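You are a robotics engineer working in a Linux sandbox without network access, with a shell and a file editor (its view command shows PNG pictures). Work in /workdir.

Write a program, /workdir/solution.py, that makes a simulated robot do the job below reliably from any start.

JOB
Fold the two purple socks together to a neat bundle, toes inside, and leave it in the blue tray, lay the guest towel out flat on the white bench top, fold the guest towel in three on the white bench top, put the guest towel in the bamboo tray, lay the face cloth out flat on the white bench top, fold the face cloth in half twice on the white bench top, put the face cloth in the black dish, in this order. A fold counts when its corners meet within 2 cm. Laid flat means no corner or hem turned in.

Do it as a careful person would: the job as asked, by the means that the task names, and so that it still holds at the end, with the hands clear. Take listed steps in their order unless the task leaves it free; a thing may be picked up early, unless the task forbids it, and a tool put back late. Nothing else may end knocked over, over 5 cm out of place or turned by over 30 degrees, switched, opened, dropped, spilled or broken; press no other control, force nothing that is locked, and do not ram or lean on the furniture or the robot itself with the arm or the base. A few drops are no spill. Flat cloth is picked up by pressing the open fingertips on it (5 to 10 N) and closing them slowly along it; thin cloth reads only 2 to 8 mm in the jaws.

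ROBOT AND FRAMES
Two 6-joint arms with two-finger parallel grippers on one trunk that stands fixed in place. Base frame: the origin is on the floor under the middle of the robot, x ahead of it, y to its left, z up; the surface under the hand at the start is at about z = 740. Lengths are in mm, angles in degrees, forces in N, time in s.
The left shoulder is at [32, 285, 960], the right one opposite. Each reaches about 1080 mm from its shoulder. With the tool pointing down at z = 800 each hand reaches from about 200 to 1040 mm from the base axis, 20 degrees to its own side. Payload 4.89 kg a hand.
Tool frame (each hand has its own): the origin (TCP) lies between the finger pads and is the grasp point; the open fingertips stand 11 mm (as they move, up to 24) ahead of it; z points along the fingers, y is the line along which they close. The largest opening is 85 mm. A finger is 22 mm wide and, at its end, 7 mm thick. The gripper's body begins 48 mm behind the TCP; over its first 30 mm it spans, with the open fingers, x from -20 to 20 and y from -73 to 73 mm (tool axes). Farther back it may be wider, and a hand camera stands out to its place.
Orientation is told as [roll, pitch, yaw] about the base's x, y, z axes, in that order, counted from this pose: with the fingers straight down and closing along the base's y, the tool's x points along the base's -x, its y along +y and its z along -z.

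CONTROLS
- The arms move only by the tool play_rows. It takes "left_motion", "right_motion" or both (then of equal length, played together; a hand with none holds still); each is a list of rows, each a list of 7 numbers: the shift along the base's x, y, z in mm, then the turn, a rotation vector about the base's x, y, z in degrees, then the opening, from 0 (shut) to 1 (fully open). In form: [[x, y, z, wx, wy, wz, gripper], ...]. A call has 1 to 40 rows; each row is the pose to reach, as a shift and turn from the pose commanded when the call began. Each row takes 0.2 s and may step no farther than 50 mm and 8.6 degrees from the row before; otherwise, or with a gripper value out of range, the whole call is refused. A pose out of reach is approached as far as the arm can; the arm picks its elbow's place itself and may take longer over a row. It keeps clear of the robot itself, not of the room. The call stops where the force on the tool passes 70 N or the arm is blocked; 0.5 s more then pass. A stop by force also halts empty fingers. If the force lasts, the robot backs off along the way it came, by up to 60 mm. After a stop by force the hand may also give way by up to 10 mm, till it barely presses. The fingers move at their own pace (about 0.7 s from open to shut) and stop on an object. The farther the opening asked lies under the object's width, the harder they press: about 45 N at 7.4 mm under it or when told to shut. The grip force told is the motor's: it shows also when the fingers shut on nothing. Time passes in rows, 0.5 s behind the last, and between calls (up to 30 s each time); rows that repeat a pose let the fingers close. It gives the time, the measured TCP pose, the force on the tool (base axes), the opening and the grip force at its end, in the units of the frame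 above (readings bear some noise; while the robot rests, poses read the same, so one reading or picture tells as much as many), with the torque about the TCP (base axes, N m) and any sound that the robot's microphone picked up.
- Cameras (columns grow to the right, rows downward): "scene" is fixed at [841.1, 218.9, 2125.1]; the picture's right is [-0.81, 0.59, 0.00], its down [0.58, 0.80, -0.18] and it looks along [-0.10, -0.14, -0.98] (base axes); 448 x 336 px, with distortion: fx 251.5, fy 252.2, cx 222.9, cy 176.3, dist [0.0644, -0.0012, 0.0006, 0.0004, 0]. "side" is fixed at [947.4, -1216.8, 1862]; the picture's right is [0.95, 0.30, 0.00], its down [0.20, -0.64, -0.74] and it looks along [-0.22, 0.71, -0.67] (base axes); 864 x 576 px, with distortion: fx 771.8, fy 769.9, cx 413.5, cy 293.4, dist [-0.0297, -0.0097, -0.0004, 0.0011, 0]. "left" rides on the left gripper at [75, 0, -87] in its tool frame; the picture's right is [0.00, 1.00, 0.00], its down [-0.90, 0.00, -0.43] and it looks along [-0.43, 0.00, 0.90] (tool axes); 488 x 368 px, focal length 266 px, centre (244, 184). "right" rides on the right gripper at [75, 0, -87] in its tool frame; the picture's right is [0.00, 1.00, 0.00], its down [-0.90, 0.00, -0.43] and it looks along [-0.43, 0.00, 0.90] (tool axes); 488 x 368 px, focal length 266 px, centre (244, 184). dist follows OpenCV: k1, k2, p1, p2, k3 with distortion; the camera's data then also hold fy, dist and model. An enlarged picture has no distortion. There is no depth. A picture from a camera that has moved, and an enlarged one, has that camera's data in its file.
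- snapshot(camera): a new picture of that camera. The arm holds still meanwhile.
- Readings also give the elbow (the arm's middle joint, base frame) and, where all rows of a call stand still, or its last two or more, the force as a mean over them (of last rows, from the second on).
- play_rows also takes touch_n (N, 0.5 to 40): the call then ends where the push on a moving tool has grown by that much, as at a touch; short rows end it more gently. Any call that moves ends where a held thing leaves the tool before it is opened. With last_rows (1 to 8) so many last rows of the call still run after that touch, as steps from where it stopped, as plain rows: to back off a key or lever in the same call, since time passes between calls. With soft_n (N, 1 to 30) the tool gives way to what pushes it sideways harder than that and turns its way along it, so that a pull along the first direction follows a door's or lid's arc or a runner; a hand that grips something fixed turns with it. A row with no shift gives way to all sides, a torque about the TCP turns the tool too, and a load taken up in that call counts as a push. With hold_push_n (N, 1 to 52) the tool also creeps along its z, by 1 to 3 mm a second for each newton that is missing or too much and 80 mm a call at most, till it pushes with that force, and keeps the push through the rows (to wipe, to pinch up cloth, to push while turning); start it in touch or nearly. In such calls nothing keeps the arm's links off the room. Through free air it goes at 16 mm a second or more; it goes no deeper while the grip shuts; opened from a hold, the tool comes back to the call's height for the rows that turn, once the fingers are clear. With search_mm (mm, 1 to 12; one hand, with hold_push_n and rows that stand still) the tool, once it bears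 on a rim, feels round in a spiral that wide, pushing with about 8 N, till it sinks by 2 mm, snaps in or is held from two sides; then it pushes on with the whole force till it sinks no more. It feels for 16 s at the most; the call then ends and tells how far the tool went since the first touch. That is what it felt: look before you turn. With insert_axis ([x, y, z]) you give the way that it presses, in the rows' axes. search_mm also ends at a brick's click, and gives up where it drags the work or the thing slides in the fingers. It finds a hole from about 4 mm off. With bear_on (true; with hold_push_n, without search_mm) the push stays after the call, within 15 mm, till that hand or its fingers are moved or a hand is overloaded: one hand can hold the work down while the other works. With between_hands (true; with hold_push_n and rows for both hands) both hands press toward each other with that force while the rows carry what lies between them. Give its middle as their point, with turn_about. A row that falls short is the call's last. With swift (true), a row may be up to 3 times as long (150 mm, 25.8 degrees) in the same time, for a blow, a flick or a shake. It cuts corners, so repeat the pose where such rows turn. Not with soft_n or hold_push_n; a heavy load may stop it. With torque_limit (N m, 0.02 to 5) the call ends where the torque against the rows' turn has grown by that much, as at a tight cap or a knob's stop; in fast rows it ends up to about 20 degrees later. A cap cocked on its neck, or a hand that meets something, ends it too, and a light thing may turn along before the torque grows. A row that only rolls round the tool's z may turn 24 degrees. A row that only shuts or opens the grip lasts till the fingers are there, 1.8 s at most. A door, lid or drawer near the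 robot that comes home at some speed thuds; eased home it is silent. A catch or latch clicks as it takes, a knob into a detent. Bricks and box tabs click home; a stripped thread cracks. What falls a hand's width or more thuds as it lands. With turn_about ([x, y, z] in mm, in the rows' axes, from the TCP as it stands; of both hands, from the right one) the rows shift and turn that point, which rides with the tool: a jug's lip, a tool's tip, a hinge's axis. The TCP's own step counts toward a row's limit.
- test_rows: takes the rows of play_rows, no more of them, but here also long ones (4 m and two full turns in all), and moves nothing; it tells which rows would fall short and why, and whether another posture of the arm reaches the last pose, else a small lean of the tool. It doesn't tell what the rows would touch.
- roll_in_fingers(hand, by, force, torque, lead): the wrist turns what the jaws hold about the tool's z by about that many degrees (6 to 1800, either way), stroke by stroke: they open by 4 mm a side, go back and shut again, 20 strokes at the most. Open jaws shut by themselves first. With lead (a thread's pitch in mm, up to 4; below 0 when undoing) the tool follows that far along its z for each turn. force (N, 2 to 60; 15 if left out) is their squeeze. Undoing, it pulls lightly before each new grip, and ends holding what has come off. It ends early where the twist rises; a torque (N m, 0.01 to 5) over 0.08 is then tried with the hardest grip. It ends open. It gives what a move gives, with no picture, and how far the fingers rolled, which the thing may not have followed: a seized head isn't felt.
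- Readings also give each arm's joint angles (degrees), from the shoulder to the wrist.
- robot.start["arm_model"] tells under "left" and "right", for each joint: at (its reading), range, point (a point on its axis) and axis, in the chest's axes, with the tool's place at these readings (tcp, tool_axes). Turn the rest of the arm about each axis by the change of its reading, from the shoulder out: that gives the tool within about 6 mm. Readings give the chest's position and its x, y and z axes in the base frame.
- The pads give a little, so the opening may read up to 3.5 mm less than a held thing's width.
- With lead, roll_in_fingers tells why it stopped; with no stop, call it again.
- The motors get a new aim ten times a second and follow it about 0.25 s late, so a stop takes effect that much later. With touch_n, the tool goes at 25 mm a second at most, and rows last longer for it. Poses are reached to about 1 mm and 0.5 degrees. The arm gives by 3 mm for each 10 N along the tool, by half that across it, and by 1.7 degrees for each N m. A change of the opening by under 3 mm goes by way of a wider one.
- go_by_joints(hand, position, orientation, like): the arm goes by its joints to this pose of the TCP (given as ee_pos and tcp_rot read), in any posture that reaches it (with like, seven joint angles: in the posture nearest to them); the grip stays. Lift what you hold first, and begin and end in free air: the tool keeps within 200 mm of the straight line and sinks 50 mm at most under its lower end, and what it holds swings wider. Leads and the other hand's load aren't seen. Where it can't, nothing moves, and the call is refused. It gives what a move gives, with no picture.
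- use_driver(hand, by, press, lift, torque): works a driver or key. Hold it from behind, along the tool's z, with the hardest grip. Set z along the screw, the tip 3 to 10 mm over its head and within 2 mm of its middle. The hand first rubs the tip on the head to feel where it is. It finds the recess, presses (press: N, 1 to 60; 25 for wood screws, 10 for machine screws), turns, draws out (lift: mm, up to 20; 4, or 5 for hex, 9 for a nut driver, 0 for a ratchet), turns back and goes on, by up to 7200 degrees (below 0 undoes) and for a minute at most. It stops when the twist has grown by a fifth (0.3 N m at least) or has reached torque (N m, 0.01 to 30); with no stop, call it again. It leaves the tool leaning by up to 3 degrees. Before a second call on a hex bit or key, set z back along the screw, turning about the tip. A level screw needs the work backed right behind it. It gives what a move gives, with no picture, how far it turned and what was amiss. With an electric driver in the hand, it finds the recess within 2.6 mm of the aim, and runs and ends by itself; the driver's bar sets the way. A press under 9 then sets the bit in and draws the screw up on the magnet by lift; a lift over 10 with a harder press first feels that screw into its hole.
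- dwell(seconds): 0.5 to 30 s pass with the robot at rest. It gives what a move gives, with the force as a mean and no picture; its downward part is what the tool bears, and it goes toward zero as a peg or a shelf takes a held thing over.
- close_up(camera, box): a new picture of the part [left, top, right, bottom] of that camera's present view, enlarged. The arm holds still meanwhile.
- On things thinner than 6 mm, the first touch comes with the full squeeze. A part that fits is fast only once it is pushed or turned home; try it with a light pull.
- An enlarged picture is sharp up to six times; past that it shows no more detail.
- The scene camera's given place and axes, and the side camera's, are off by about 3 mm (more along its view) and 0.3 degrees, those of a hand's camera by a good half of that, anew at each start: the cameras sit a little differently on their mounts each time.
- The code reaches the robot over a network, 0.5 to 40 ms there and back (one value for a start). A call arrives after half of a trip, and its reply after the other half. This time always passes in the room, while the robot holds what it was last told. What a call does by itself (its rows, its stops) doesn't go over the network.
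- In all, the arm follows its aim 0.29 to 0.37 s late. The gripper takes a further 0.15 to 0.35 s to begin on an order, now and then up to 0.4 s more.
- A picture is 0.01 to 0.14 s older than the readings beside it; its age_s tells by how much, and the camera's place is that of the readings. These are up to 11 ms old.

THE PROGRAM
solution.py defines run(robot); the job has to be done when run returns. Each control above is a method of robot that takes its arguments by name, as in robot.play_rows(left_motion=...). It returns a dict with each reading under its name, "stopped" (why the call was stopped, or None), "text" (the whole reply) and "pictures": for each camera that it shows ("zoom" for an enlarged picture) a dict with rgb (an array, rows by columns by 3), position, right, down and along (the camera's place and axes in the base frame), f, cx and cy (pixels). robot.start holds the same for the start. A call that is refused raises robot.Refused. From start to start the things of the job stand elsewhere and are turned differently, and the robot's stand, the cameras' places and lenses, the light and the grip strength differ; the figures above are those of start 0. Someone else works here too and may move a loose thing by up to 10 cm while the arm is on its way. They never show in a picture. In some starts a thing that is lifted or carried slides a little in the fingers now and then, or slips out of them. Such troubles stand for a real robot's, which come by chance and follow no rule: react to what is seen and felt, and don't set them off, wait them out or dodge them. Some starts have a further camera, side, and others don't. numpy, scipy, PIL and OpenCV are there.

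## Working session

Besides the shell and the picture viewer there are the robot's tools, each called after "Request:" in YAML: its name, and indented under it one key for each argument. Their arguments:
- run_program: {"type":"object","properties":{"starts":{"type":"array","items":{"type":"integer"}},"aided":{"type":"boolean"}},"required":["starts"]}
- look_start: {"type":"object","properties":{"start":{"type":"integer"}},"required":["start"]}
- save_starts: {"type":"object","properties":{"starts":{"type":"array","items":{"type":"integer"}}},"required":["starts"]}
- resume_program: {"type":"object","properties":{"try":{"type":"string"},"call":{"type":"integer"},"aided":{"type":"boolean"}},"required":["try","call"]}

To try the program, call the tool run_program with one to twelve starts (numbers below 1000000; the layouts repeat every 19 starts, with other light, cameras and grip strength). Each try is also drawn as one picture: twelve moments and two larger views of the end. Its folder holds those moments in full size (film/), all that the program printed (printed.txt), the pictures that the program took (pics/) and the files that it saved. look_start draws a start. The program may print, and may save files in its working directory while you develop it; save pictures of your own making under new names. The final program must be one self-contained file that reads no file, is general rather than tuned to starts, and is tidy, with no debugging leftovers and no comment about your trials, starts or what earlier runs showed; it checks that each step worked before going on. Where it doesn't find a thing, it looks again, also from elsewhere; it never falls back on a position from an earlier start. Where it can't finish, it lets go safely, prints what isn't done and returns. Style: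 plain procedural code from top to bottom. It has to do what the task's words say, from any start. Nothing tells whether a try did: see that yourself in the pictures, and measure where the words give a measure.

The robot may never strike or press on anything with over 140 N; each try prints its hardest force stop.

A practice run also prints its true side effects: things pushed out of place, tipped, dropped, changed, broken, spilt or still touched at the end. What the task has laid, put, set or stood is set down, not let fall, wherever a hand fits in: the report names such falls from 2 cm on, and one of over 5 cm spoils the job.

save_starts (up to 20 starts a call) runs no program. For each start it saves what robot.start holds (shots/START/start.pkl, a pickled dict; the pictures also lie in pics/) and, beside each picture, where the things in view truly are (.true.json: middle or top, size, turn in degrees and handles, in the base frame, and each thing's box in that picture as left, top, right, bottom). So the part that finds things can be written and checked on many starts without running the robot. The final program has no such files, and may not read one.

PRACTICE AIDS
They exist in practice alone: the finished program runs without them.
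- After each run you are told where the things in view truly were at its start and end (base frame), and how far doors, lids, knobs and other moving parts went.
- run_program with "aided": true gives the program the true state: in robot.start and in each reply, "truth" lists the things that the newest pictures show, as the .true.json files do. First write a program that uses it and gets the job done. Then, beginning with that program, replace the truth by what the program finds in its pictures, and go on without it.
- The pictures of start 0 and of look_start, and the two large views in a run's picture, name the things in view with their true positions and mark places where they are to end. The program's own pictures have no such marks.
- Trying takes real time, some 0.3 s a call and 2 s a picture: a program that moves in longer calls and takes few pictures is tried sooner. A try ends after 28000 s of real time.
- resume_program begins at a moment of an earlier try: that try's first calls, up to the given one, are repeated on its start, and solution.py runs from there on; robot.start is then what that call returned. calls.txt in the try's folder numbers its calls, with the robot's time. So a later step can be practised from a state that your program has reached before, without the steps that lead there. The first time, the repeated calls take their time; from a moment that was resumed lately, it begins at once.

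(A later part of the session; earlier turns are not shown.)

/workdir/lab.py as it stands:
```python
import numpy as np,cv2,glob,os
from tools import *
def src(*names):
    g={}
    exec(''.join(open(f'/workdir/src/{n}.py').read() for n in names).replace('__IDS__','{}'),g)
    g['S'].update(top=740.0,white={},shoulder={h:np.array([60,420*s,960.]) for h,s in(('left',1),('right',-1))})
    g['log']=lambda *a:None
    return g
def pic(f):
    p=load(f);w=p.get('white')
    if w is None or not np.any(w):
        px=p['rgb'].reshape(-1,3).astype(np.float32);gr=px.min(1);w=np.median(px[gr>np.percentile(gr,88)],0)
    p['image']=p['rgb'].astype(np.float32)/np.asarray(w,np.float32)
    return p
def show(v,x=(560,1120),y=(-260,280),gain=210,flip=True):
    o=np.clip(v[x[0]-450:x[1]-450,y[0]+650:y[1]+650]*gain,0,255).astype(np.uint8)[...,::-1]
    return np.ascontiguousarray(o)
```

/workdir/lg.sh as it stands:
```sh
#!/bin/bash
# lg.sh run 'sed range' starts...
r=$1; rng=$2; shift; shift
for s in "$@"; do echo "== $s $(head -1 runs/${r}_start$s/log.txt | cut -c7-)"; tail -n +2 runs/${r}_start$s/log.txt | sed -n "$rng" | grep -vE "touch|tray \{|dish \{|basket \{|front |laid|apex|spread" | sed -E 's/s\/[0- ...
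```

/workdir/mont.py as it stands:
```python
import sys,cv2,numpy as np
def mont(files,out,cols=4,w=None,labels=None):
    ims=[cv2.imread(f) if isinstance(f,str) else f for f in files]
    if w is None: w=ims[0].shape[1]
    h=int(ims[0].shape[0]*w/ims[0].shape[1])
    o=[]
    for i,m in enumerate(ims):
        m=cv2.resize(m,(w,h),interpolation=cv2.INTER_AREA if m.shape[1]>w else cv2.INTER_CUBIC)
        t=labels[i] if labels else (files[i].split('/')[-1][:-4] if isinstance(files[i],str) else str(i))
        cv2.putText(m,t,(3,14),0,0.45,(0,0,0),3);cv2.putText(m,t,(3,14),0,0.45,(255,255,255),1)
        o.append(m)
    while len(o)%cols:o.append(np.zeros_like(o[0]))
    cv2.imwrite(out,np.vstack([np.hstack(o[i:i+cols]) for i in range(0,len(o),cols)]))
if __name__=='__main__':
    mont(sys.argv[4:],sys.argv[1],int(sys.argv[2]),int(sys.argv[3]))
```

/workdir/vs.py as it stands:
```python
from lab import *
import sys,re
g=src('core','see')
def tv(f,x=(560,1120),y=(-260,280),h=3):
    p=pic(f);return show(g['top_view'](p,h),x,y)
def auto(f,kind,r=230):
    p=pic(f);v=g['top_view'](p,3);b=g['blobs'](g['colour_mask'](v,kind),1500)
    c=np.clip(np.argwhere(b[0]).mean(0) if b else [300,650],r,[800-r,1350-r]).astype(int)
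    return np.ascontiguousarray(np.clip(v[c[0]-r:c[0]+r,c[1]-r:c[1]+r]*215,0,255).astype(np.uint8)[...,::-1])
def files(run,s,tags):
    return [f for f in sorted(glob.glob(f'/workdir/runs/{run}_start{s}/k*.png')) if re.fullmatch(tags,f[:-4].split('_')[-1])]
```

```bash
cd /workdir; python - <<'E'
from vs import *
from mont import mont
ims=[];lab=[]
for s in (96,98,100,101,103):
    fs=files('011',s,'socks|sfold|tray')[:7]
    for f in fs:
        ims.append(tv(f,(560,1060),(-260,260)));lab.append(f'{s} '+f.split('/')[-1][1:-4])
    for _ in range(7-len(fs)): ims.append(ims[0]*0);lab.append('')
mont(ims,'v/a.png',7,230,lab)
E
```

```text
(no output)
```

View /workdir/v/a.png

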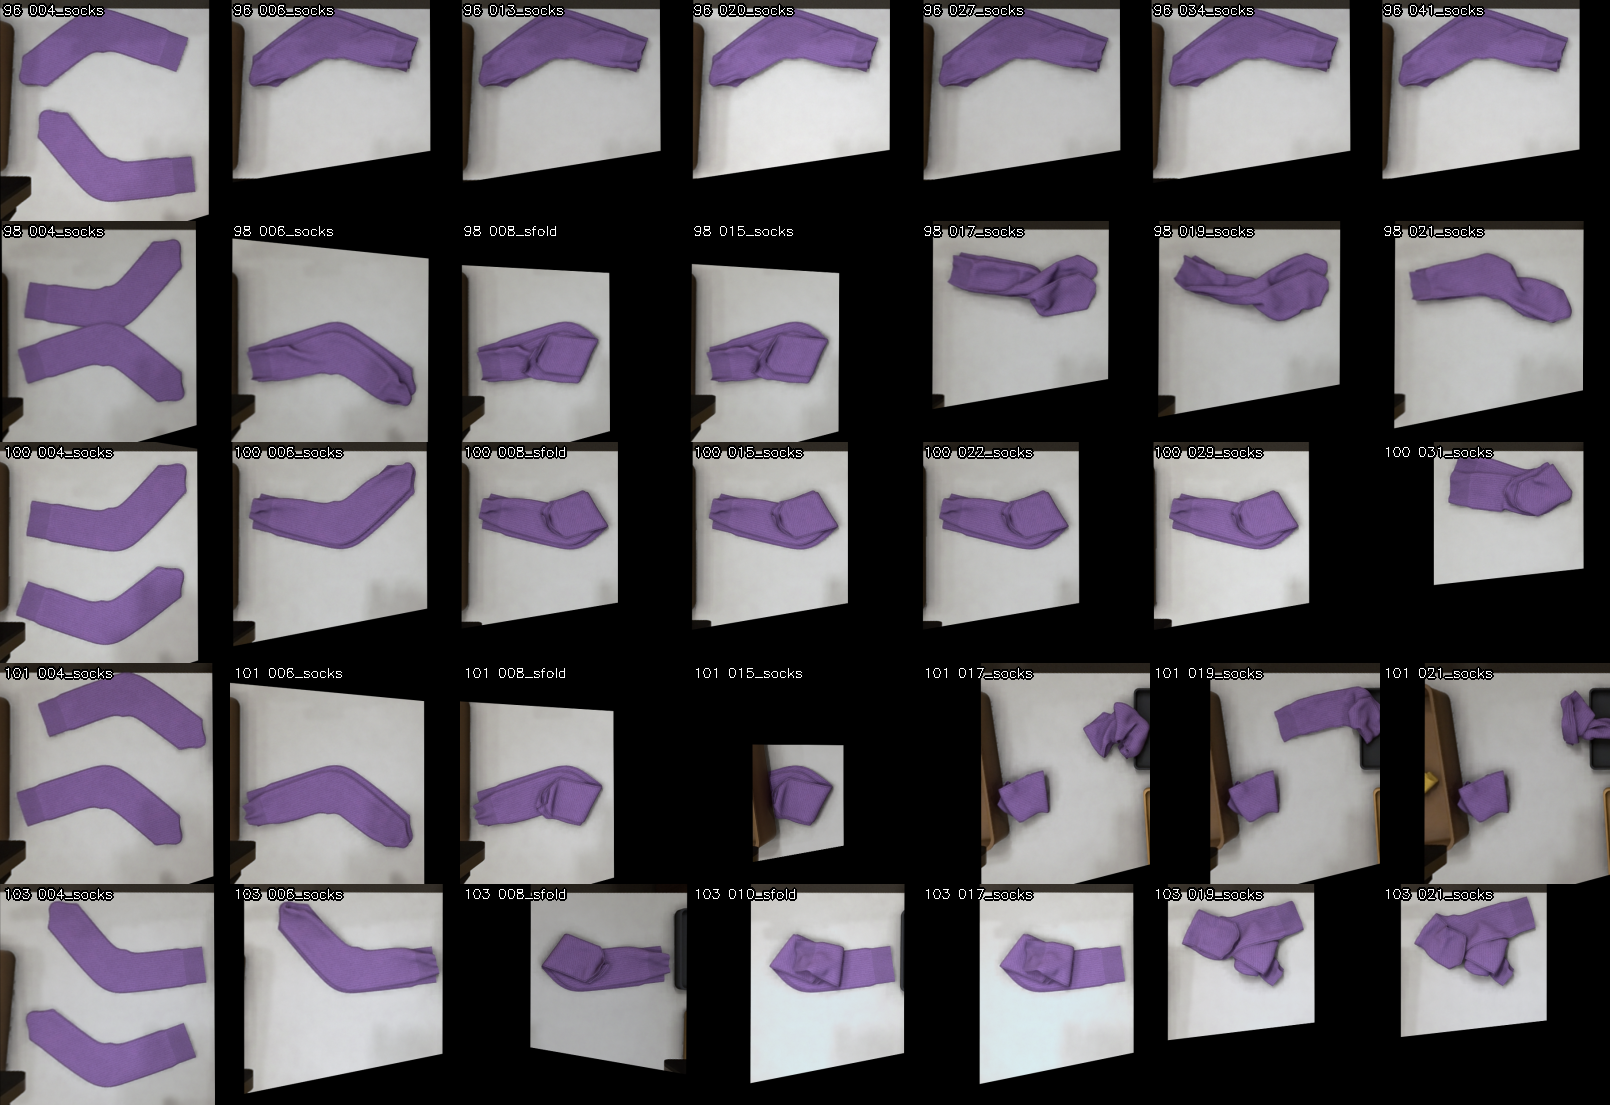

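```bash
cd /workdir; for s in 95 96 97 98 99 100 101 102 103 106 108 111; do echo "== $s $(grep -m1 gap runs/011_start$s/log.txt | cut -d: -f2-) $(grep -m1 'basket {' runs/011_start$s/log.txt | cut -d: -f3- | cut -c1-32)"; sed -n '1,/STEP\|RETRY/p' runs/011_start$s/log.txt | grep -E -A2 " fold (left|right)" | grep -E "touch|PINCH|STOP" | sed -E 's/^[^ ]+ //' | cut -c1-90 | paste - - ; done; grep -A3 "STOP" runs/011_start96/log.txt | head -2 | cut -c1-400; cat runs/011_start96/pics/*.json 2>/dev/null | head -0; sed -n 1,60p kin.py
```

```text
== 95  front 575.0 gap [-214.7, 219.8]  [770.0, -369.0], turn: -1.5, mi
touch right [764.2, -166.9, 744.8] 0.2 felt 4.8 lean [-5.3, 4.3]	PINCH right f 0.2 w 3.0 31.7
touch left [646.0, 157.7, 740.3] 1.7 felt 0.8 lean [-1.0, -6.8]	PINCH left f 7.7 w 3.9 15.2
== 96  front 577.0 gap [-224.4, 224.0]  [772.0, -383.0], turn: -3.0, mi
   STOP stopped in row 14 (right hand): the force on the tool passed its limit at 70 N (th	
== 97  front 576.0 gap [-231.7, 222.8]  [788.0, -386.0], turn: 1.5, mir
touch left [645.7, 168.8, 741.6] 1.8 felt 2.2 lean [4.7, -5.6]	PINCH left f 4.0 w 4.4 41.1
touch right [710.0, -172.1, 740.6] 2.2 felt 1.3 lean [1.7, 6.5]	PINCH right f 7.2 w 4.0 12.3
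== 98  front 577.0 gap [-239.0, 220.7]  [842.0, -389.0], turn: 0.0, mir
touch left [938.5, 140.4, 741.1] 1.3 felt 1.5 lean [-1.0, -8.0]	PINCH left f 3.9 w 3.7 28.9
touch right [889.2, -191.4, 763.5] 2.9 felt 24.3 lean [-1.8, 6.0]	PINCH right f 5.3 w 0.1 23.3
== 99  front 582.0 gap [-229.4, 221.8]  [784.0, -388.0], turn: 3.0, mir
touch left [760.0, 154.4, 742.0] 2.1 felt 2.6 lean [-5.0, -5.2]	PINCH left f 3.0 w 4.6 32.9
touch right [646.3, -162.8, 740.3] 1.0 felt 0.6 lean [-1.3, 6.9]	PINCH right f 9.7 w 5.2 7.3
== 100  front 581.0 gap [-233.8, 221.8]  [775.0, -386.0], turn: -0.8, mi
touch left [627.6, 138.8, 741.6] 1.5 felt 2.0 lean [4.9, -4.8]	PINCH left f 3.4 w 5.1 9.7
touch right [720.7, -197.4, 766.1] 3.6 felt 27.2 lean [2.4, 4.6]	PINCH right f 0.1 w 0.0 32.2
== 101  front 579.0 gap [-234.0, 224.7]  [803.0, -384.0], turn: 0.0, mir
touch left [953.2, 132.1, 740.6] 2.1 felt 1.3 lean [1.6, -10.6]	PINCH left f 6.5 w 3.7 11.7
touch right [891.2, -210.0, 757.0] 4.9 felt 18.5 lean [-1.9, 7.0]	PINCH right f 3.0 w 36.7 14.2
== 102  front 578.0 gap [-197.0, 222.7]  [891.0, -363.0], turn: -5.8, mi
touch right [979.7, -136.3, 740.9] 0.0 felt 0.9 lean [6.0, 17.3]	PINCH right f 4.8 w 3.4 13.5
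touch left [852.5, 179.5, 740.2] 0.6 felt 0.3 lean [-0.6, -6.7]	PINCH left f 7.3 w 3.9 37.8
== 103  front 580.0 gap [-220.7, 221.8]  [864.0, -382.0], turn: -4.0, mi
touch right [619.8, -127.4, 741.4] 2.4 felt 2.1 lean [5.0, 4.6]	PINCH right f 5.0 w 4.2 27.0
touch left [741.2, 194.6, 757.0] 2.0 felt 17.6 lean [0.7, -6.6]	PINCH left f 0.1 w 2.0 6.4
touch left [746.1, 179.6, 752.7] -0.2 felt 12.6 lean [0.4, -6.6]	PINCH left f -0.0 w 0.0 19.1
== 106  front 579.0 gap [-219.7, 222.8]  [808.0, -379.0], turn: -3.2, mi
touch right [769.5, -156.3, 740.3] 0.0 felt 0.3 lean [-5.6, 4.6]	PINCH right f 8.3 w 4.1 9.2
touch left [642.5, 161.3, 740.4] 0.3 felt 0.5 lean [-1.0, -6.9]	PINCH left f 8.9 w 3.6 25.3
== 108  front 578.0 gap [-215.7, 223.8]  [818.0, -370.0], turn: -1.5, mi
touch right [626.4, -154.4, 740.5] 1.4 felt 0.9 lean [4.4, 5.0]	PINCH right f 9.2 w 3.3 37.7
touch left [731.1, 173.4, 740.4] 1.4 felt 0.8 lean [1.4, -6.9]	PINCH left f 6.5 w 3.5 37.8
== 111  front 575.0 gap [-238.0, 223.3]  [877.0, -388.0], turn: 0.0, mir
touch right [654.4, -173.7, 740.4] 1.5 felt 0.8 lean [3.9, 5.8]	PINCH right f 7.8 w 3.1 20.8
touch left [702.7, 168.4, 740.6] 0.9 felt 0.9 lean [2.2, -6.4]	PINCH left f 7.6 w 4.3 44.7
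34s/249:    STOP stopped in row 14 (right hand): the force on the tool passed its limit at 70 N (the readings are from after the stop); the commanded pose is now the measured one
34s/249: RETRY the arm was stopped
"""offline arm model for planning"""
import pickle,numpy as np
from scipy.spatial.transform import Rotation as Rot
AM=pickle.load(open('/workdir/shots/0/start.pkl','rb'))['arm_model']
R0=np.diag([-1.,1,-1]); IDX=[0,1,3,4,5,6]
def orient(r=0,p=0,y=0): return Rot.from_euler('xyz',[r,p,y],degrees=True).as_matrix()@R0
def fk(h,q):
    m=AM[h];R=np.eye(3);t=np.array([0,0,960.]);P=[];A=[]
    for i,a in zip(IDX,q):
        p=np.array(m['point'][i]);ax=np.array(m['axis'][i]);ax=ax/np.linalg.norm(ax)
        P.append(R@p+t);A.append(R@ax)
        Ri=Rot.from_rotvec(ax*np.radians(a-m['at'][i])).as_matrix()
        t=t+R@(p-Ri@p);R=R@Ri
    return R@np.array(m['tcp'])+t,R@np.array(m['tool_axes']).T,np.array(P),np.array(A)
def home(h): return np.array([AM[h]['at'][i] for i in IDX])
def ik(h,p,R,q=None,n=12):
    q=home(h) if q is None else np.array(q,float)
    lo,hi=np.array([AM[h]['range'][i] for i in IDX]).T
    p0,Ra,_,_=fk(h,q);w=Rot.from_matrix(R@Ra.T).as_rotvec()
    for s in list(np.linspace(0,1,n+1)[1:])+[1]*6:
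        pt=p0+(np.array(p)-p0)*s;Rt=Rot.from_rotvec(w*s).as_matrix()@Ra
        for _ in range(3):
            pc,Rc,P,A=fk(h,q)
            J=np.vstack([np.cross(A,pc-P).T,A.T*300])
            e=np.r_[pt-pc,Rot.from_matrix(Rt@Rc.T).as_rotvec()*300]
            dq=np.degrees(np.linalg.solve(J.T@J+np.eye(6)*50,J.T@e))
            q=np.clip(q+np.clip(dq,-15,15),lo,hi)
    return q,np.linalg.norm(e)
def body(h,q):
    p,R,P,A=fk(h,q);inw=(P[4]-P[3]);inw/=np.linalg.norm(inw);d5=(P[5]-100*R[:,2]-P[4]);d5/=np.linalg.norm(d5)
    w3=P[4]+100*d5
    B={'elbow':(P[2]-inw*15,60),'elbow2':(P[2]+inw*150,62),'w1':(P[3]-inw*15,45),'w2':(P[4]-d5*12,45),'w3':(w3-R[:,2]*12,45),'fl':(P[5],42),'grip':(p-R[:,2]*100,45),'cam':(p+R@[75,0,-95],25)}
    for k in (.25,.5,.75):B['fa%d'%(k*100)]=(P[2]*(1-k)+P[3]*k,42)
    return B
def boxd(c,lo,hi): return np.linalg.norm(np.maximum(0,np.maximum(np.array(lo)-c,c-np.array(hi))))
OBS={'wall':([-2000,640,0],[2000,900,3000]),'handle':([305,585,995],[465,660,1040]),'cab':([960,-570,1360],[1400,660,2500]),'bench':([583,-562,0],[1293,650,740]),'basket':([600,-560,700],[1050,-200,805]),'trays':([618,225,700],[1060,610,772])}
def clear(h,q):
    return sorted((round(boxd(c,*o)-r),n,on) for n,(c,r) in body(h,q).items() for on,o in OBS.items())[:2]
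def rep(h,p,R,via=None):
    q=None
    if via is not None: q,_=ik(h,p,via)
    q,e=ik(h,p,R,q);print(h,p,'err',round(e,1),q.round(),clear(h,q));return q
```

```bash
cd /workdir; W=2500 ./lg.sh 011 '/STEP the socks/,$p' 95 97 99 102 106 108 111 | sed -E 's/\[\[\[[^ ]*\]\]\] //g'
```

```text
== 95 {flip: 0, sback: 0, wide: 60, share: 0.5, over: 6, lax: 1}
94: STEP the socks bundled in the blue tray None|117: r8.1|130: length 300 {[728,-26],1.1,300}|136: l6.8|152: length 403 {[703,-17],0.4,403}|160: r3.3|174: length 507 {[684,135],3.5,507}|182: l4.7|201: l4.5|210: stretch True 137 3.3 1.5|227: corner {[619,-88],0.2}|236: r2.8|249: length 479 {[676,100],3.9,479}|256: l6.8|280: l35|281:    STOP stopped in row 3 (left hand): the held thing left the tool; the commanded pose is now the measured one|281: RETRY SLIP|300: corner {[881,174],2.2}|306: l6.3|318: length 463 {[748,-115],0.4,463}|326: r4.4|342: length 417 {[718,50],1.9,417}|348: l4|366: length 432 {[802,-103],5.3,432}|372: r6.4|389: length 469 {[778,141],8,469}|398: l3.4|412: RETRY the next corner does not show|430: corner {[706,86],0.2}|436: l2.3|449: length 485 {[698,-115],4.8,485}|457: r3.6|476: r3.4|485: stretch True 226 2.3 3.4|503: HEM [{[610,116],0},{[635,-164],0.1}]|513: l4.1|513: r2.4|520: stretch True 243 3.4 2.4|537: quad [279,419,277,419] 99 0.8 1.3|537: FLAT|546: l4.5|546: r4.1|558: BOX fold1 [283,284] [2.4,2.1] 97|568: l4|568: r3.6|578: BOX fold2 [141,286] [0.8,2.8] 97|589: l7.1|600: in tray [933,542,760] [0.1,-0.6,1.7]|605: BOX tray [143,286] [1.6,0.1] 97|605: share 100 100 [[-75,-2.3],[67,10]] {[939,440],1.5,1,1}|605: STEP the guest towel folded in the bamboo tray None|621: r7.9|632: length 312 {[689,-55],0.2,312}|639: l3.9|655: length 320 {[681,89],0.4,306}|661: r4.6|676: length 335 {[778,48],0.7,335}|684: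 l6.8|704: l2.6|709: stretch True 222 2.6 4.5|720: corner {[895,120],0.4}|729: l5.1|740: length 391 {[717,-70],0.2,391}|746: r5.5|766: r4.5|770: stretch True 234 2.7 4.5|780: corner {[707,-146],0}|791: r2.9|803: length 372 {[642,-15],0.7,372}|810: l6.9|828: l3.9|834: stretch True 255 3.9 0|834: RETRY the cloth slipped|844: STEP the face cloth folded in the black dish the cloth slipped|

== 97 {flip: 12, sback: 0, wide: 75, share: 0.5, over: 13, lax: 1}
94: STEP the socks bundled in the blue tray None|115: r10|126: length 268 {[811,-18],3.1,268}|135: l6.4|143:    STOP stopped in row 12 (left hand): the held thing left the tool; the commanded pose is now the measured one|143: RETRY SLIP|154: corner {[933,-137],1.4}|162: r3|173: length 502 {[688,127],0.1,502}|179: l4.6|201: l4.3|204:    STOP stopped in row 15 (left hand): the held thing left the tool; the commanded pose is now the measured one|204: RETRY SLIP|222: corner {[692,5],0}|230: l4.8|242: length 440 {[673,-47],0.2,440}|249: r4.3|265: length 505 {[719,147],10,505}|273: l6.1|292: l3.4|301: stretch True 220 3.1 3.5|318: quad [280,419,274,394] 95 4.6 1.9|318: HEM [{[637,157],0.2},{[609,-122],0.1}]|328: l3.6|328: r3.6|334: stretch True 240 2.8 3.6|350: quad [279,417,273,419] 99 1.1 0.3|350: FLAT|361: l6.8|361: r6.2|371: BOX fold1 [284,286] [3.2,4.3] 97|380: l4.1|380: r3.5|390: BOX fold2 [146,286] [5,2.8] 97|400: l8.5|411: in tray [928,526,760] [0.3,-1.4,1]|417: BOX tray [146,283] [0.2,-2.9] 96|417: share 100 99 [[-58,-2.2],[85,23]] {[932,423],2.5,1,1}|417: STEP the guest towel folded in the bamboo tray None|438: r6.7|448: length 264 {[831,-15],0.1,264}|457: l4.4|470: length 349 {[725,-31],0,349}|478: r3.4|497: r3.7|501: stretch True 216 4.4 3.1|511: HEM [{[906,136],2.1},{[904,-115],0.5}]|520: l4.2|520: r3.6|524: stretch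 True 233 4.2 3.6|535: quad [269,266,263,267] 98 2.1 0.7|535: FLAT|547: l4.5|547: r7.6|556: BOX fold1 [135,273] [0.6,1.4] 97|564: l6|572: BOX fold2 [137,147] [-1.8,8.6] 97|584: l11|588: in tray [708,376,761] [-0.1,-1.9,5.6]|593: BOX tray [143,148] [6.7,1.3] 93|593: share 100 100 [[-71,4.7],[72,3.4]] {[709,314],0.8,1,1}|593: STEP the face cloth folded in the black dish None|

== 99 {flip: 12, sback: 22, wide: 60, share: 0.5, over: 13, lax: 1}
90: STEP the socks bundled in the blue tray None|110: r8.8|122: length 359 {[893,26],0,294}|129: l4.7|146: length 490 {[716,-135],2.6,490}|152: r4.2|175: r5.9|184: stretch True 210 3.6 2.1|201: quad [278,414,273,418] 98 4 0.4|201: FLAT|210: l5.8|210: r4.6|222: BOX fold1 [281,288] [0.2,6.1] 95|231: l4.6|231: r4.8|241: BOX fold2 [144,294] [3.5,10] 94|254: l7|265: in tray [929,499,761] [0.1,-0.8,2.6]|270: BOX tray [138,292] [-5.7,-2] 92|270: share 100 99 [[-57,-30],[77,-0.3]] {[936,398],2.2,1,1}|270: STEP the guest towel folded in the bamboo tray None|289: r8.8|300: length 231 {[894,-45],1,226}|308: l4.3|323: length 362 {[732,-52],0.3,362}|330: r7.3|348: r7.3|352: stretch True 218 3.3 6.3|363: corner {[920,-152],0.7}|372: r3.1|383: length 357 {[781,61],0.4,357}|390: l7.1|412: l2.5|417: stretch True 230 2.5 3|427: quad [269,195,254,268] 87 9.8 1.9|427: HEM [{[635,39],0.2},{[764,-197],0.5}]|440: l4|440: r0|443: RETRY EMPTY|459: quad [264,257,255,265] 93 7.3 0.7|459: HEM [{[636,37],0.5},{[759,-196],0.3}]|470: l4.8|470: r3.8|476: stretch True 230 4.3 2.7|486: quad [267,266,263,269] 98 1.7 1.3|486: FLAT|496: l2.7|496: r3.5|506: BOX fold1 [135,271] [0.6,-0.7] 97|514: l6.5|523: BOX fold2 [139,143] [-0,4.3] 97|535: l10|539: in tray [709,372,760] [-1.2,-0.7,7.4]|544: BOX tray [139,145] [0.7,2.1] 96|544: share 100 100 [[-69,-4],[70,1.3]] {[709,313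],0.8,1,1}|544: STEP the face cloth folded in the black dish None|

== 102 {flip: 12, sback: 22, wide: 60, share: 0.5, over: 13, lax: 1}
88: STEP the socks bundled in the blue tray None|104: r10|116: length 306 {[684,-74],2.3,303}|122: l5.5|137: length 322 {[913,27],1.7,300}|143: r4.5|157: length 450 {[746,117],0.2,450}|165: l5.8|178: length 499 {[679,-105],0.3,499}|184: r4.3|206: r2.6|215: stretch True 213 3.7 2.6|231: HEM [{[667,201],0.1},{[619,-73],0.1}]|242: l4.9|242: r4.1|249: stretch True 245 4.4 3.9|265: quad [277,417,276,416] 99 1 0.4|265: FLAT|276: l6.5|276: r4.2|286: BOX fold1 [279,285] [-1.3,3.5] 96|296: l4.2|296: r3.3|306: BOX fold2 [146,285] [5.2,1.7] 94|318: l9.4|328: in tray [957,535,760] [-0.5,-1,1.2]|333: BOX tray [147,284] [1.3,-1.2] 96|333: share 100 100 [[-72,-1.8],[75,-6.6]] {[946,434],-7.2,1,1}|333: STEP the guest towel folded in the bamboo tray None|349: r6.2|360: length 315 {[715,-12],0.4,315}|366: l4.7|381: length 316 {[699,58],0.5,316}|387: r4.9|402: length 303 {[797,31],0.8,303}|411: l6.3|427: length 362 {[745,-42],0.4,362}|434: r7.7|455: r3.7|461: stretch True 216 5.8 3.4|471: quad [267,265,252,257] 93 6 1.9|471: HEM [{[746,189],0.3},{[639,-56],0.1}]|482: l5.9|482: r4.1|488: stretch True 236 2.6 4.1|499: quad [268,268,265,265] 98 2 0.5|499: FLAT|507: l4.8|507: r3.9|517: BOX fold1 [134,272] [-0.7,0.6] 98|524: l6.4|533: BOX fold2 [138,150] [-0.4,11] 95|544: l10|549: in tray [707,375,759] [-0.4,-1.5,3.5]|554: BOX tray [143,146] [4.7,-3.6] 95|554: share 100 100 [[-69,-7.4],[73,1.1]] {[708,315],0.8,1,1}|554: STEP the face cloth folded in the black dish None|

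== 106 {flip: 12, sback: 0, wide: 75, share: 0.5, over: 6, lax: 1}
92: STEP the socks bundled in the blue tray None|108: r8.3|120: length 422 {[646,55],0.1,422}|126: l4.4|142: length 441 {[818,-82],1.7,408}|147: r7.2|163: length 422 {[691,33],0.6,422}|169: l3.5|184: length 437 {[793,-76],2,408}|192: r7.3|207: length 334 {[853,17],1.7,334}|215: l7.3|220: RETRY no corner came to hand|235: corner {[743,-111],0.1}|243: r4.6|256: length 465 {[785,135],0,465}|265: l4.7|279: length 508 {[688,-138],0.5,508}|286: r4.9|304: r3.8|313: stretch True 216 3.1 3.8|329: HEM [{[615,118],0.2},{[641,-160],0}]|340: l3.6|340: r3.6|346: stretch True 247 3.4 2.8|362: quad [279,418,277,418] 99 1 0.5|362: FLAT|370: l5|370: r3.8|380: BOX fold1 [285,283] [4.9,1.9] 96|390: l6.8|390: r3.8|399: BOX fold2 [145,285] [4.1,1.2] 96|410: l10|420: in tray [927,511,760] [-0.1,-0.6,1.2]|426: BOX tray [146,290] [1.4,5.2] 94|426: share 100 99 [[-60,-5.3],[82,25]] {[934,409],4,1,1}|426: STEP the guest towel folded in the bamboo tray None|445: r8.1|455: length 288 {[820,9.7],0.2,288}|463: l4.1|478: length 313 {[696,73],1.6,304}|483: r4.3|498: length 311 {[759,5.8],0.3,311}|506: l3.6|521: length 371 {[738,-61],0.9,371}|528: r4.9|547: r3.9|552: stretch True 219 3.6 3.9|562: HEM [{[699,138],0},{[636,-123],0.1}]|574: l6.2|574: r2.7|580: stretch True 233 5.9 2.7|590: HEM [{[631,130],0},{[638,-139],0.2}]|602: l3.8|602: r4.3|608: stretch True 230 3.8 4|617: quad [268,268,267,266] 99 1.6 0.4|617: FLAT|627: l6.3|627: r4.9|637: BOX fold1 [134,272] [-0.3,0.4] 98|645: l8.8|654: BOX fold2 [139,139] [0.1,0.2] 95|665: l10|669: in tray [706,375,760] [-0.3,-0.9,1.6]|674: BOX tray [139,144] [0.6,5.2] 96|674: share 100 100 [[-74,-6.6],[64,2.6]] {[710,314],0.8,1,1}|674: STEP the face cloth folded in the black dish None|

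== 108 {flip: 12, sback: 0, wide: 60, share: 0.5, over: 6, lax: 1}
88: STEP the socks bundled in the blue tray None|105: r9.4|116: length 313 {[757,9.5],2.7,313}|124: l4.6|137: length 396 {[701,-1.3],6.3,396}|143: r6.9|159: length 435 {[759,97],0,435}|168: l4.3|182: length 474 {[735,-119],2.6,474}|192: r5.7|211: r3.2|220: stretch True 232 3.6 3|238: HEM [{[613,128],0.1},{[636,-150],0.3}]|249: l3.8|249: r3.3|256: stretch True 246 3.5 3.6|272: quad [278,418,276,417] 99 1.9 1.1|272: FLAT|282: l3.6|282: r6.4|292: BOX fold1 [284,287] [3.8,5.3] 97|302: l3.3|302: r4.2|311: BOX fold2 [150,287] [9,3] 95|321: l10|332: in tray [931,541,761] [-0.1,0.3,-0.2]|337: BOX tray [149,283] [-0.7,-3.3] 94|337: share 100 100 [[-75,6.2],[73,-3.3]] {[927,440],-3.2,1,1}|337: STEP the guest towel folded in the bamboo tray None|357: r9.1|368: length 259 {[822,-15],0,259}|375: l3.4|388: length 388 {[751,-84],0.5,388}|395: r4.5|415: r3.7|420: stretch True 232 3.4 3.2|431: DRAG right {[657,-21],0.2} [657,-145]|440: r4.8|451: HEM [{[665,105],0.2},{[647,-162],1.5}]|462: l5.3|462: r4|468: stretch True 235 2.4 3.6|480: quad [270,269,266,265] 99 1.7 0.5|480: FLAT|490: l4.3|490: r4.8|500: BOX fold1 [137,277] [2.9,5.8] 96|507: l6.5|516: BOX fold2 [137,148] [-1.3,9.5] 94|530: l8.8|534: in tray [707,373,760] [0,-1.1,6.6]|539: BOX tray [141,148] [3.4,-0.1] 95|539: share 100 100 [[-70,-4.8],[70,-8.5]] {[707,314],0,1,1}|539: STEP the face cloth folded in the black dish None|

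== 111 {flip: 0, sback: 22, wide: 75, share: 0.5, over: 13, lax: 1}
90: STEP the socks bundled in the blue tray None|113: r9.6|125: length 274 {[933,-75],2.8,202}|131: l5.8|146: length 456 {[711,-99],0.8,456}|152: r4.3|167: length 417 {[841,93],0.4,417}|175: l4.6|191: length 441 {[708,-80],5.2,441}|197: r4.9|213: length 427 {[742,68],0.4,427}|222: l4|235: RETRY the next corner does not show|252: quad [306,179,316,278] 61 8.3 1.4|252: HEM [{[898,203],0.5},{[654,72],0}]|263: l3.4|263: r4.7|271: stretch True 241 3.3 4.3|287: quad [280,418,277,414] 98 1.2 0.8|287: FLAT|296: l4.6|296: r4|306: BOX fold1 [284,284] [3,2] 97|318: l4.6|318: r4.6|327: BOX fold2 [143,284] [2.8,0.4] 97|338: l10|349: in tray [939,499,760] [0.1,-0.5,1.6]|354: BOX tray [142,287] [-1.4,3.3] 95|354: share 99 99 [[-53,-8.9],[86,18]] {[942,396],1.5,1,1}|354: STEP the guest towel folded in the bamboo tray None|378: r5.2|389: length 268 {[807,-23],0.3,268}|396: l3.8|410: length 364 {[778,-84],0.5,364}|415: r6.7|436: r3.4|440: stretch True 213 3.8 3.4|451: DRAG right {[893,-124],0.5} [860,-157]|461: r5.6|468: corner {[620,-52],0.3}|476: r3.3|487: length 318 {[669,-105],0.4,309}|493: l4|507: length 278 {[871,-19],1,278}|514: r6.1|527: length 332 {[767,28],1.3,332}|533: l4.4|552: l2.8|559: stretch True 255 2.5 5.5|569: corner {[825,-126],1.2}|577: r5.2|588: length 386 {[805,100],1.7,386}|594: l6.5|615: l6.8|619: stretch True 177 6 3.6|629: corner {[702,184],1}|638: l3.4|648: length 367 {[762,-79],0.7,367}|654: r7.9|674: r4.2|679: stretch False 269 3.4 3.7|690: corner {[710,14],1.5}|697: l3.8|708: length 394 {[767,-111],0.1,394}|715: r3.7|736: r6|740: stretch True 211 3.4 4.2|750: DRAG right {[630,-124],0} [630,-157]|759: r2.6|767: corner {[626,-165],0.3}|776: r2.8|789: length 355 {[701,11],0.6,355}|796: l4.1|814: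 l4|818: stretch True 212 4 2.8|826: RETRY it does not lie flat|832: STEP the face cloth folded in the black dish it does not lie flat|
```

```bash
cd /workdir; ls; wc -l src/*.py; cat build.py; cat src/core.py
```

```text
build.py
d3.py
d4.py
d5.py
d6.py
kin.py
lab.py
lg.sh
mock.py
mont.py
pics
runs
shots
solution.py
src
src_v1
src_v2
src_v3
start0
t_survey.py
tools.py
tri.py
v
vs.py
  221 src/core.py
   51 src/core0.py
   36 src/dev.py
   75 src/e1.py
   24 src/e2.py
   33 src/e3.py
   40 src/e4.py
   55 src/e5.py
  232 src/flat.py
   84 src/folds.py
  142 src/grip.py
   46 src/main.py
  326 src/see.py
  164 src/socks.py
    1 src/v5.py
    7 src/var.py
 1537 total
import sys
t=''.join(open(f'/workdir/src/{n}.py').read() for n in sys.argv[1:])
compile(t,'s','exec');open('/workdir/solution.py','w').write(t)
import time  #D
import cv2
import numpy as np
from scipy.ndimage import gaussian_filter1d, maximum_filter1d
from scipy.spatial.transform import Rotation

HANDS = ('left', 'right')
SIDE = {'left': 1, 'right': -1}
OTHER = {'left': 'right', 'right': 'left'}
MOST_LEAN = 44
TIME_LIMIT = 2400
DOWN = np.diag([-1.0, 1.0, -1.0])
MAP_X, MAP_Y, MAP_SHAPE = 450, -650, (800, 1350)
# Hue range, least saturation and least brightness, after white balance on the bench top.
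COLOURS = {'sock': (255, 325, 0.17, 0.09), 'towel': (150, 200, 0.2, 0.09), 'cloth': (37.5, 60, 0.35, 0.09),
           'blue tray': (203, 235, 0.35, 0.09), 'bamboo tray': (24, 37, 0.5, 0.3), 'basket': (12, 37, 0.22, 0.26)}
SIZES = {'towel': (280, 420), 'cloth': (270, 270)}
# Outer size (along x, along y) and height of the rim.
BOXES = {'basket': (335, 300, 65), 'blue tray': (170, 170, 32), 'bamboo tray': (210, 340, 26), 'black dish': (180, 180, 22)}
TRAYS = {'sock': 'blue tray', 'towel': 'bamboo tray', 'cloth': 'black dish'}
CONTENTS = {'basket': ('towel', 'cloth'), 'blue tray': ('sock',), 'bamboo tray': ('towel',), 'black dish': ('cloth',)}
BENCH = ((590, -620), (1200, -620), (1200, 640), (590, 640))
# A flat sock: the toe at the lower x, the heel at the higher y.
SOCK = np.array([(-191, -65), (-184, -71), (-136, -80), (-30, -19), (22, -19), (159, -80), (193, -10), (30, 72),
                 (-5, 80), (-40, 73), (-180, -7), (-194, -56)], float)
S = {}


class Retry(Exception):
    """A step did not work: let go, look again and repeat it."""


def check(good, trouble):
    if not good:
        raise Retry(trouble)


def time_left():
    return S['reply']['time_s'] < TIME_LIMIT


# ---------------------------------------------------------------- geometry

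def vec(*a):
    return np.hstack(a).astype(float)


def unit(v):
    v = np.asarray(v, float)
    return v / max(np.linalg.norm(v), 1e-9)


def norm(v):
    return float(np.linalg.norm(v))


def heading(v):
    return float(np.degrees(np.arctan2(v[1], v[0])))


def toward(angle):
    return np.array([np.cos(np.radians(angle)), np.sin(np.radians(angle))])


def wrap(angle, period=360):
    return (angle + period / 2) % period - period / 2


def perp(v):
    return np.array([-v[1], v[0]])


# ---------------------------------------------------------------- arms
# A pose is [x, y, z, yaw, lean x, lean y, opening in mm]. The lean is the way
# the fingers point off the vertical, in degrees.

def axes(pose):
    lean = Rotation.from_rotvec([pose[5], -pose[4], 0], degrees=True)
    return (lean * Rotation.from_euler('z', pose[3], degrees=True)).as_matrix() @ DOWN


def keep(reply):
    S['reply'] = reply
    if reply.get('truth'): S['truth'] = reply['truth']  #D
    return reply


def here(hand):
    reply = S['reply']
    turn = Rotation.from_euler('xyz', reply[hand + '_tcp_rot'], degrees=True)
    z = turn.apply([0, 0, -1])
    lean = unit(z[:2]) * np.degrees(np.arccos(np.clip(-z[2], -1, 1)))
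    yaw = heading((Rotation.from_rotvec([-lean[1], lean[0], 0], degrees=True) * turn).apply([1, 0, 0]))
    joints = reply[hand + '_joint angles']
    near = SIDE[hand] * (joints[6] - joints[0])
    return vec(reply[hand + '_ee_pos'], near + wrap(yaw - near), lean, S['opening'][hand])


def arm_plane(hand, pose):
    """Heading of the arm's plane, and how far the arm is stretched, at a pose."""
    z = axes(pose)[:, 2]
    wrist = pose[:3] - 242 * z - S['shoulder'][hand]
    angle = heading(wrist) + SIDE[hand] * np.degrees(np.arcsin(134 / max(norm(wrist[:2]), 140)))
    across = vec(perp(toward(angle)), 0)
    wrist = wrist - across * (wrist @ across) - 100 * unit(np.cross(z, across))
    return angle, norm(wrist)


def in_reach(hand, pose, stretch=795):
    """The pose, leaning outward as much as the arm needs to get there; failing that, drawn in."""
    pose = np.array(pose, float)
    outward = unit(pose[:2] - S['shoulder'][hand][:2])
    for _ in range(300):
        if arm_plane(hand, pose)[1] <= stretch:
            break
        if norm(pose[4:6]) < MOST_LEAN:
            pose[4:6] += outward
        else:
            pose[:2] -= outward
    return pose


def raised(pose, by):
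    return pose + vec(0, 0, by, 0, 0, 0, 0)


def play(ways, step=48, **options):
    """Move through waypoints; ways maps each hand to an equally long list of poses."""
    base = {h: here(h) for h in ways}
    last, rows = dict(base), []
    for i in range(len(next(iter(ways.values())))):
        goal = {h: np.array(ways[h][i], float) for h in ways}
        stride = step[i] if isinstance(step, (list, tuple)) else step
        turn = 23 if options.get('swift') else 8
        count = max(int(np.ceil(max(norm(goal[h][:3] - last[h][:3]) / stride,
                                    norm(goal[h][3:6] - last[h][3:6]) / turn, 1))) for h in ways)
        for k in range(1, count + 1):
            rows.append({h: last[h] + (goal[h] - last[h]) * k / count for h in ways})
        last = goal
    while rows:
        motion, part = {h + '_motion': [] for h in ways}, []
        for row in rows[:40]:
            turns = {h: Rotation.from_matrix(axes(row[h]) @ axes(base[h]).T).as_rotvec(degrees=True) for h in ways}
            if part and max(map(norm, turns.values())) > 150:
                break
            part.append(row)
            for h in ways:
                opening = np.clip(row[h][6] / 85, 0, 1)
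                motion[h + '_motion'].append(vec(row[h][:3] - base[h][:3], turns[h], opening).tolist())
        reply = keep(S['robot'].play_rows(**motion, **options))
        base, rows = part[-1], rows[len(part):]
        for h in ways:
            S['opening'][h] = base[h][6]
        if reply['stopped']:
            if not options.get('touch_n') or 'as much as' not in reply['stopped']: log('   STOP', reply['stopped'])  #D
            return False
    return True


def force(hand):
    reply = S['reply']
    return np.array(reply.get(hand + '_mean force', reply[hand + '_wrist_force']), float)


def width(hand):
    return S['reply'][hand + '_width']


def holds(hand):
    return S['opening'][hand] == 0 and width(hand) > 1.2


def carry(ways, step=44):
    """Move, and make sure that the shut hands still hold their cloth."""
    done = play({hand: [in_reach(hand, pose, 803) for pose in way] for hand, way in ways.items()}, step)
    check(done and all(holds(hand) for hand in HANDS if S['opening'][hand] == 0), 'the cloth slipped or the arm was stopped')


def tip_length(opening):
    return 24 - 57 * (1 - np.sqrt(1 - (opening / 114 - 0.087) ** 2))


def tip_offset(pose):
    """From the TCP to the middle between the fingertips, at the height of their lowest edge."""
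    frame = axes(pose)
    offset = frame[:, 2] * tip_length(pose[6])
    offset[2] -= 9 * abs(frame[2, 0]) + (pose[6] / 2 + 5) * abs(frame[2, 1])
    return offset


def tip_pose(xy, z, yaw, lean, opening):
    pose = vec(xy, z, yaw, lean, opening)
    pose[:3] -= tip_offset(pose)
    return pose


def tip_at(hand, xy, height, yaw, lean=(0, 0), opening=0, stretch=800):
    """The pose with the fingertips this high over the bench, leaning outward if the arm needs it."""
    lean, outward = vec(lean), unit(vec(xy) - S['shoulder'][hand][:2])
    pose = tip_pose(xy, S['top'] + height, yaw, lean, opening)
    while arm_plane(hand, pose)[1] > stretch and norm(lean) < MOST_LEAN:
        lean = lean + outward
        pose = tip_pose(xy, S['top'] + height, yaw, lean, opening)
    return pose


def tip_of(hand):
    pose = here(hand)
    return pose[:3] + tip_offset(pose)


def begin(robot):
    S['robot'] = robot
    keep(robot.start)
    S['t0'] = time.time()  #D
    S['opening'] = {h: 0.0 if robot.start[h + '_grasp_force'] > 10 else robot.start[h + '_width'] for h in HANDS}
    S['shoulder'] = {h: vec(60, 420 * SIDE[h], 960) for h in HANDS}
    S['top'] = 740.0
    S['white'], S['tried'], S['hem passes'] = {}, [], 0
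```

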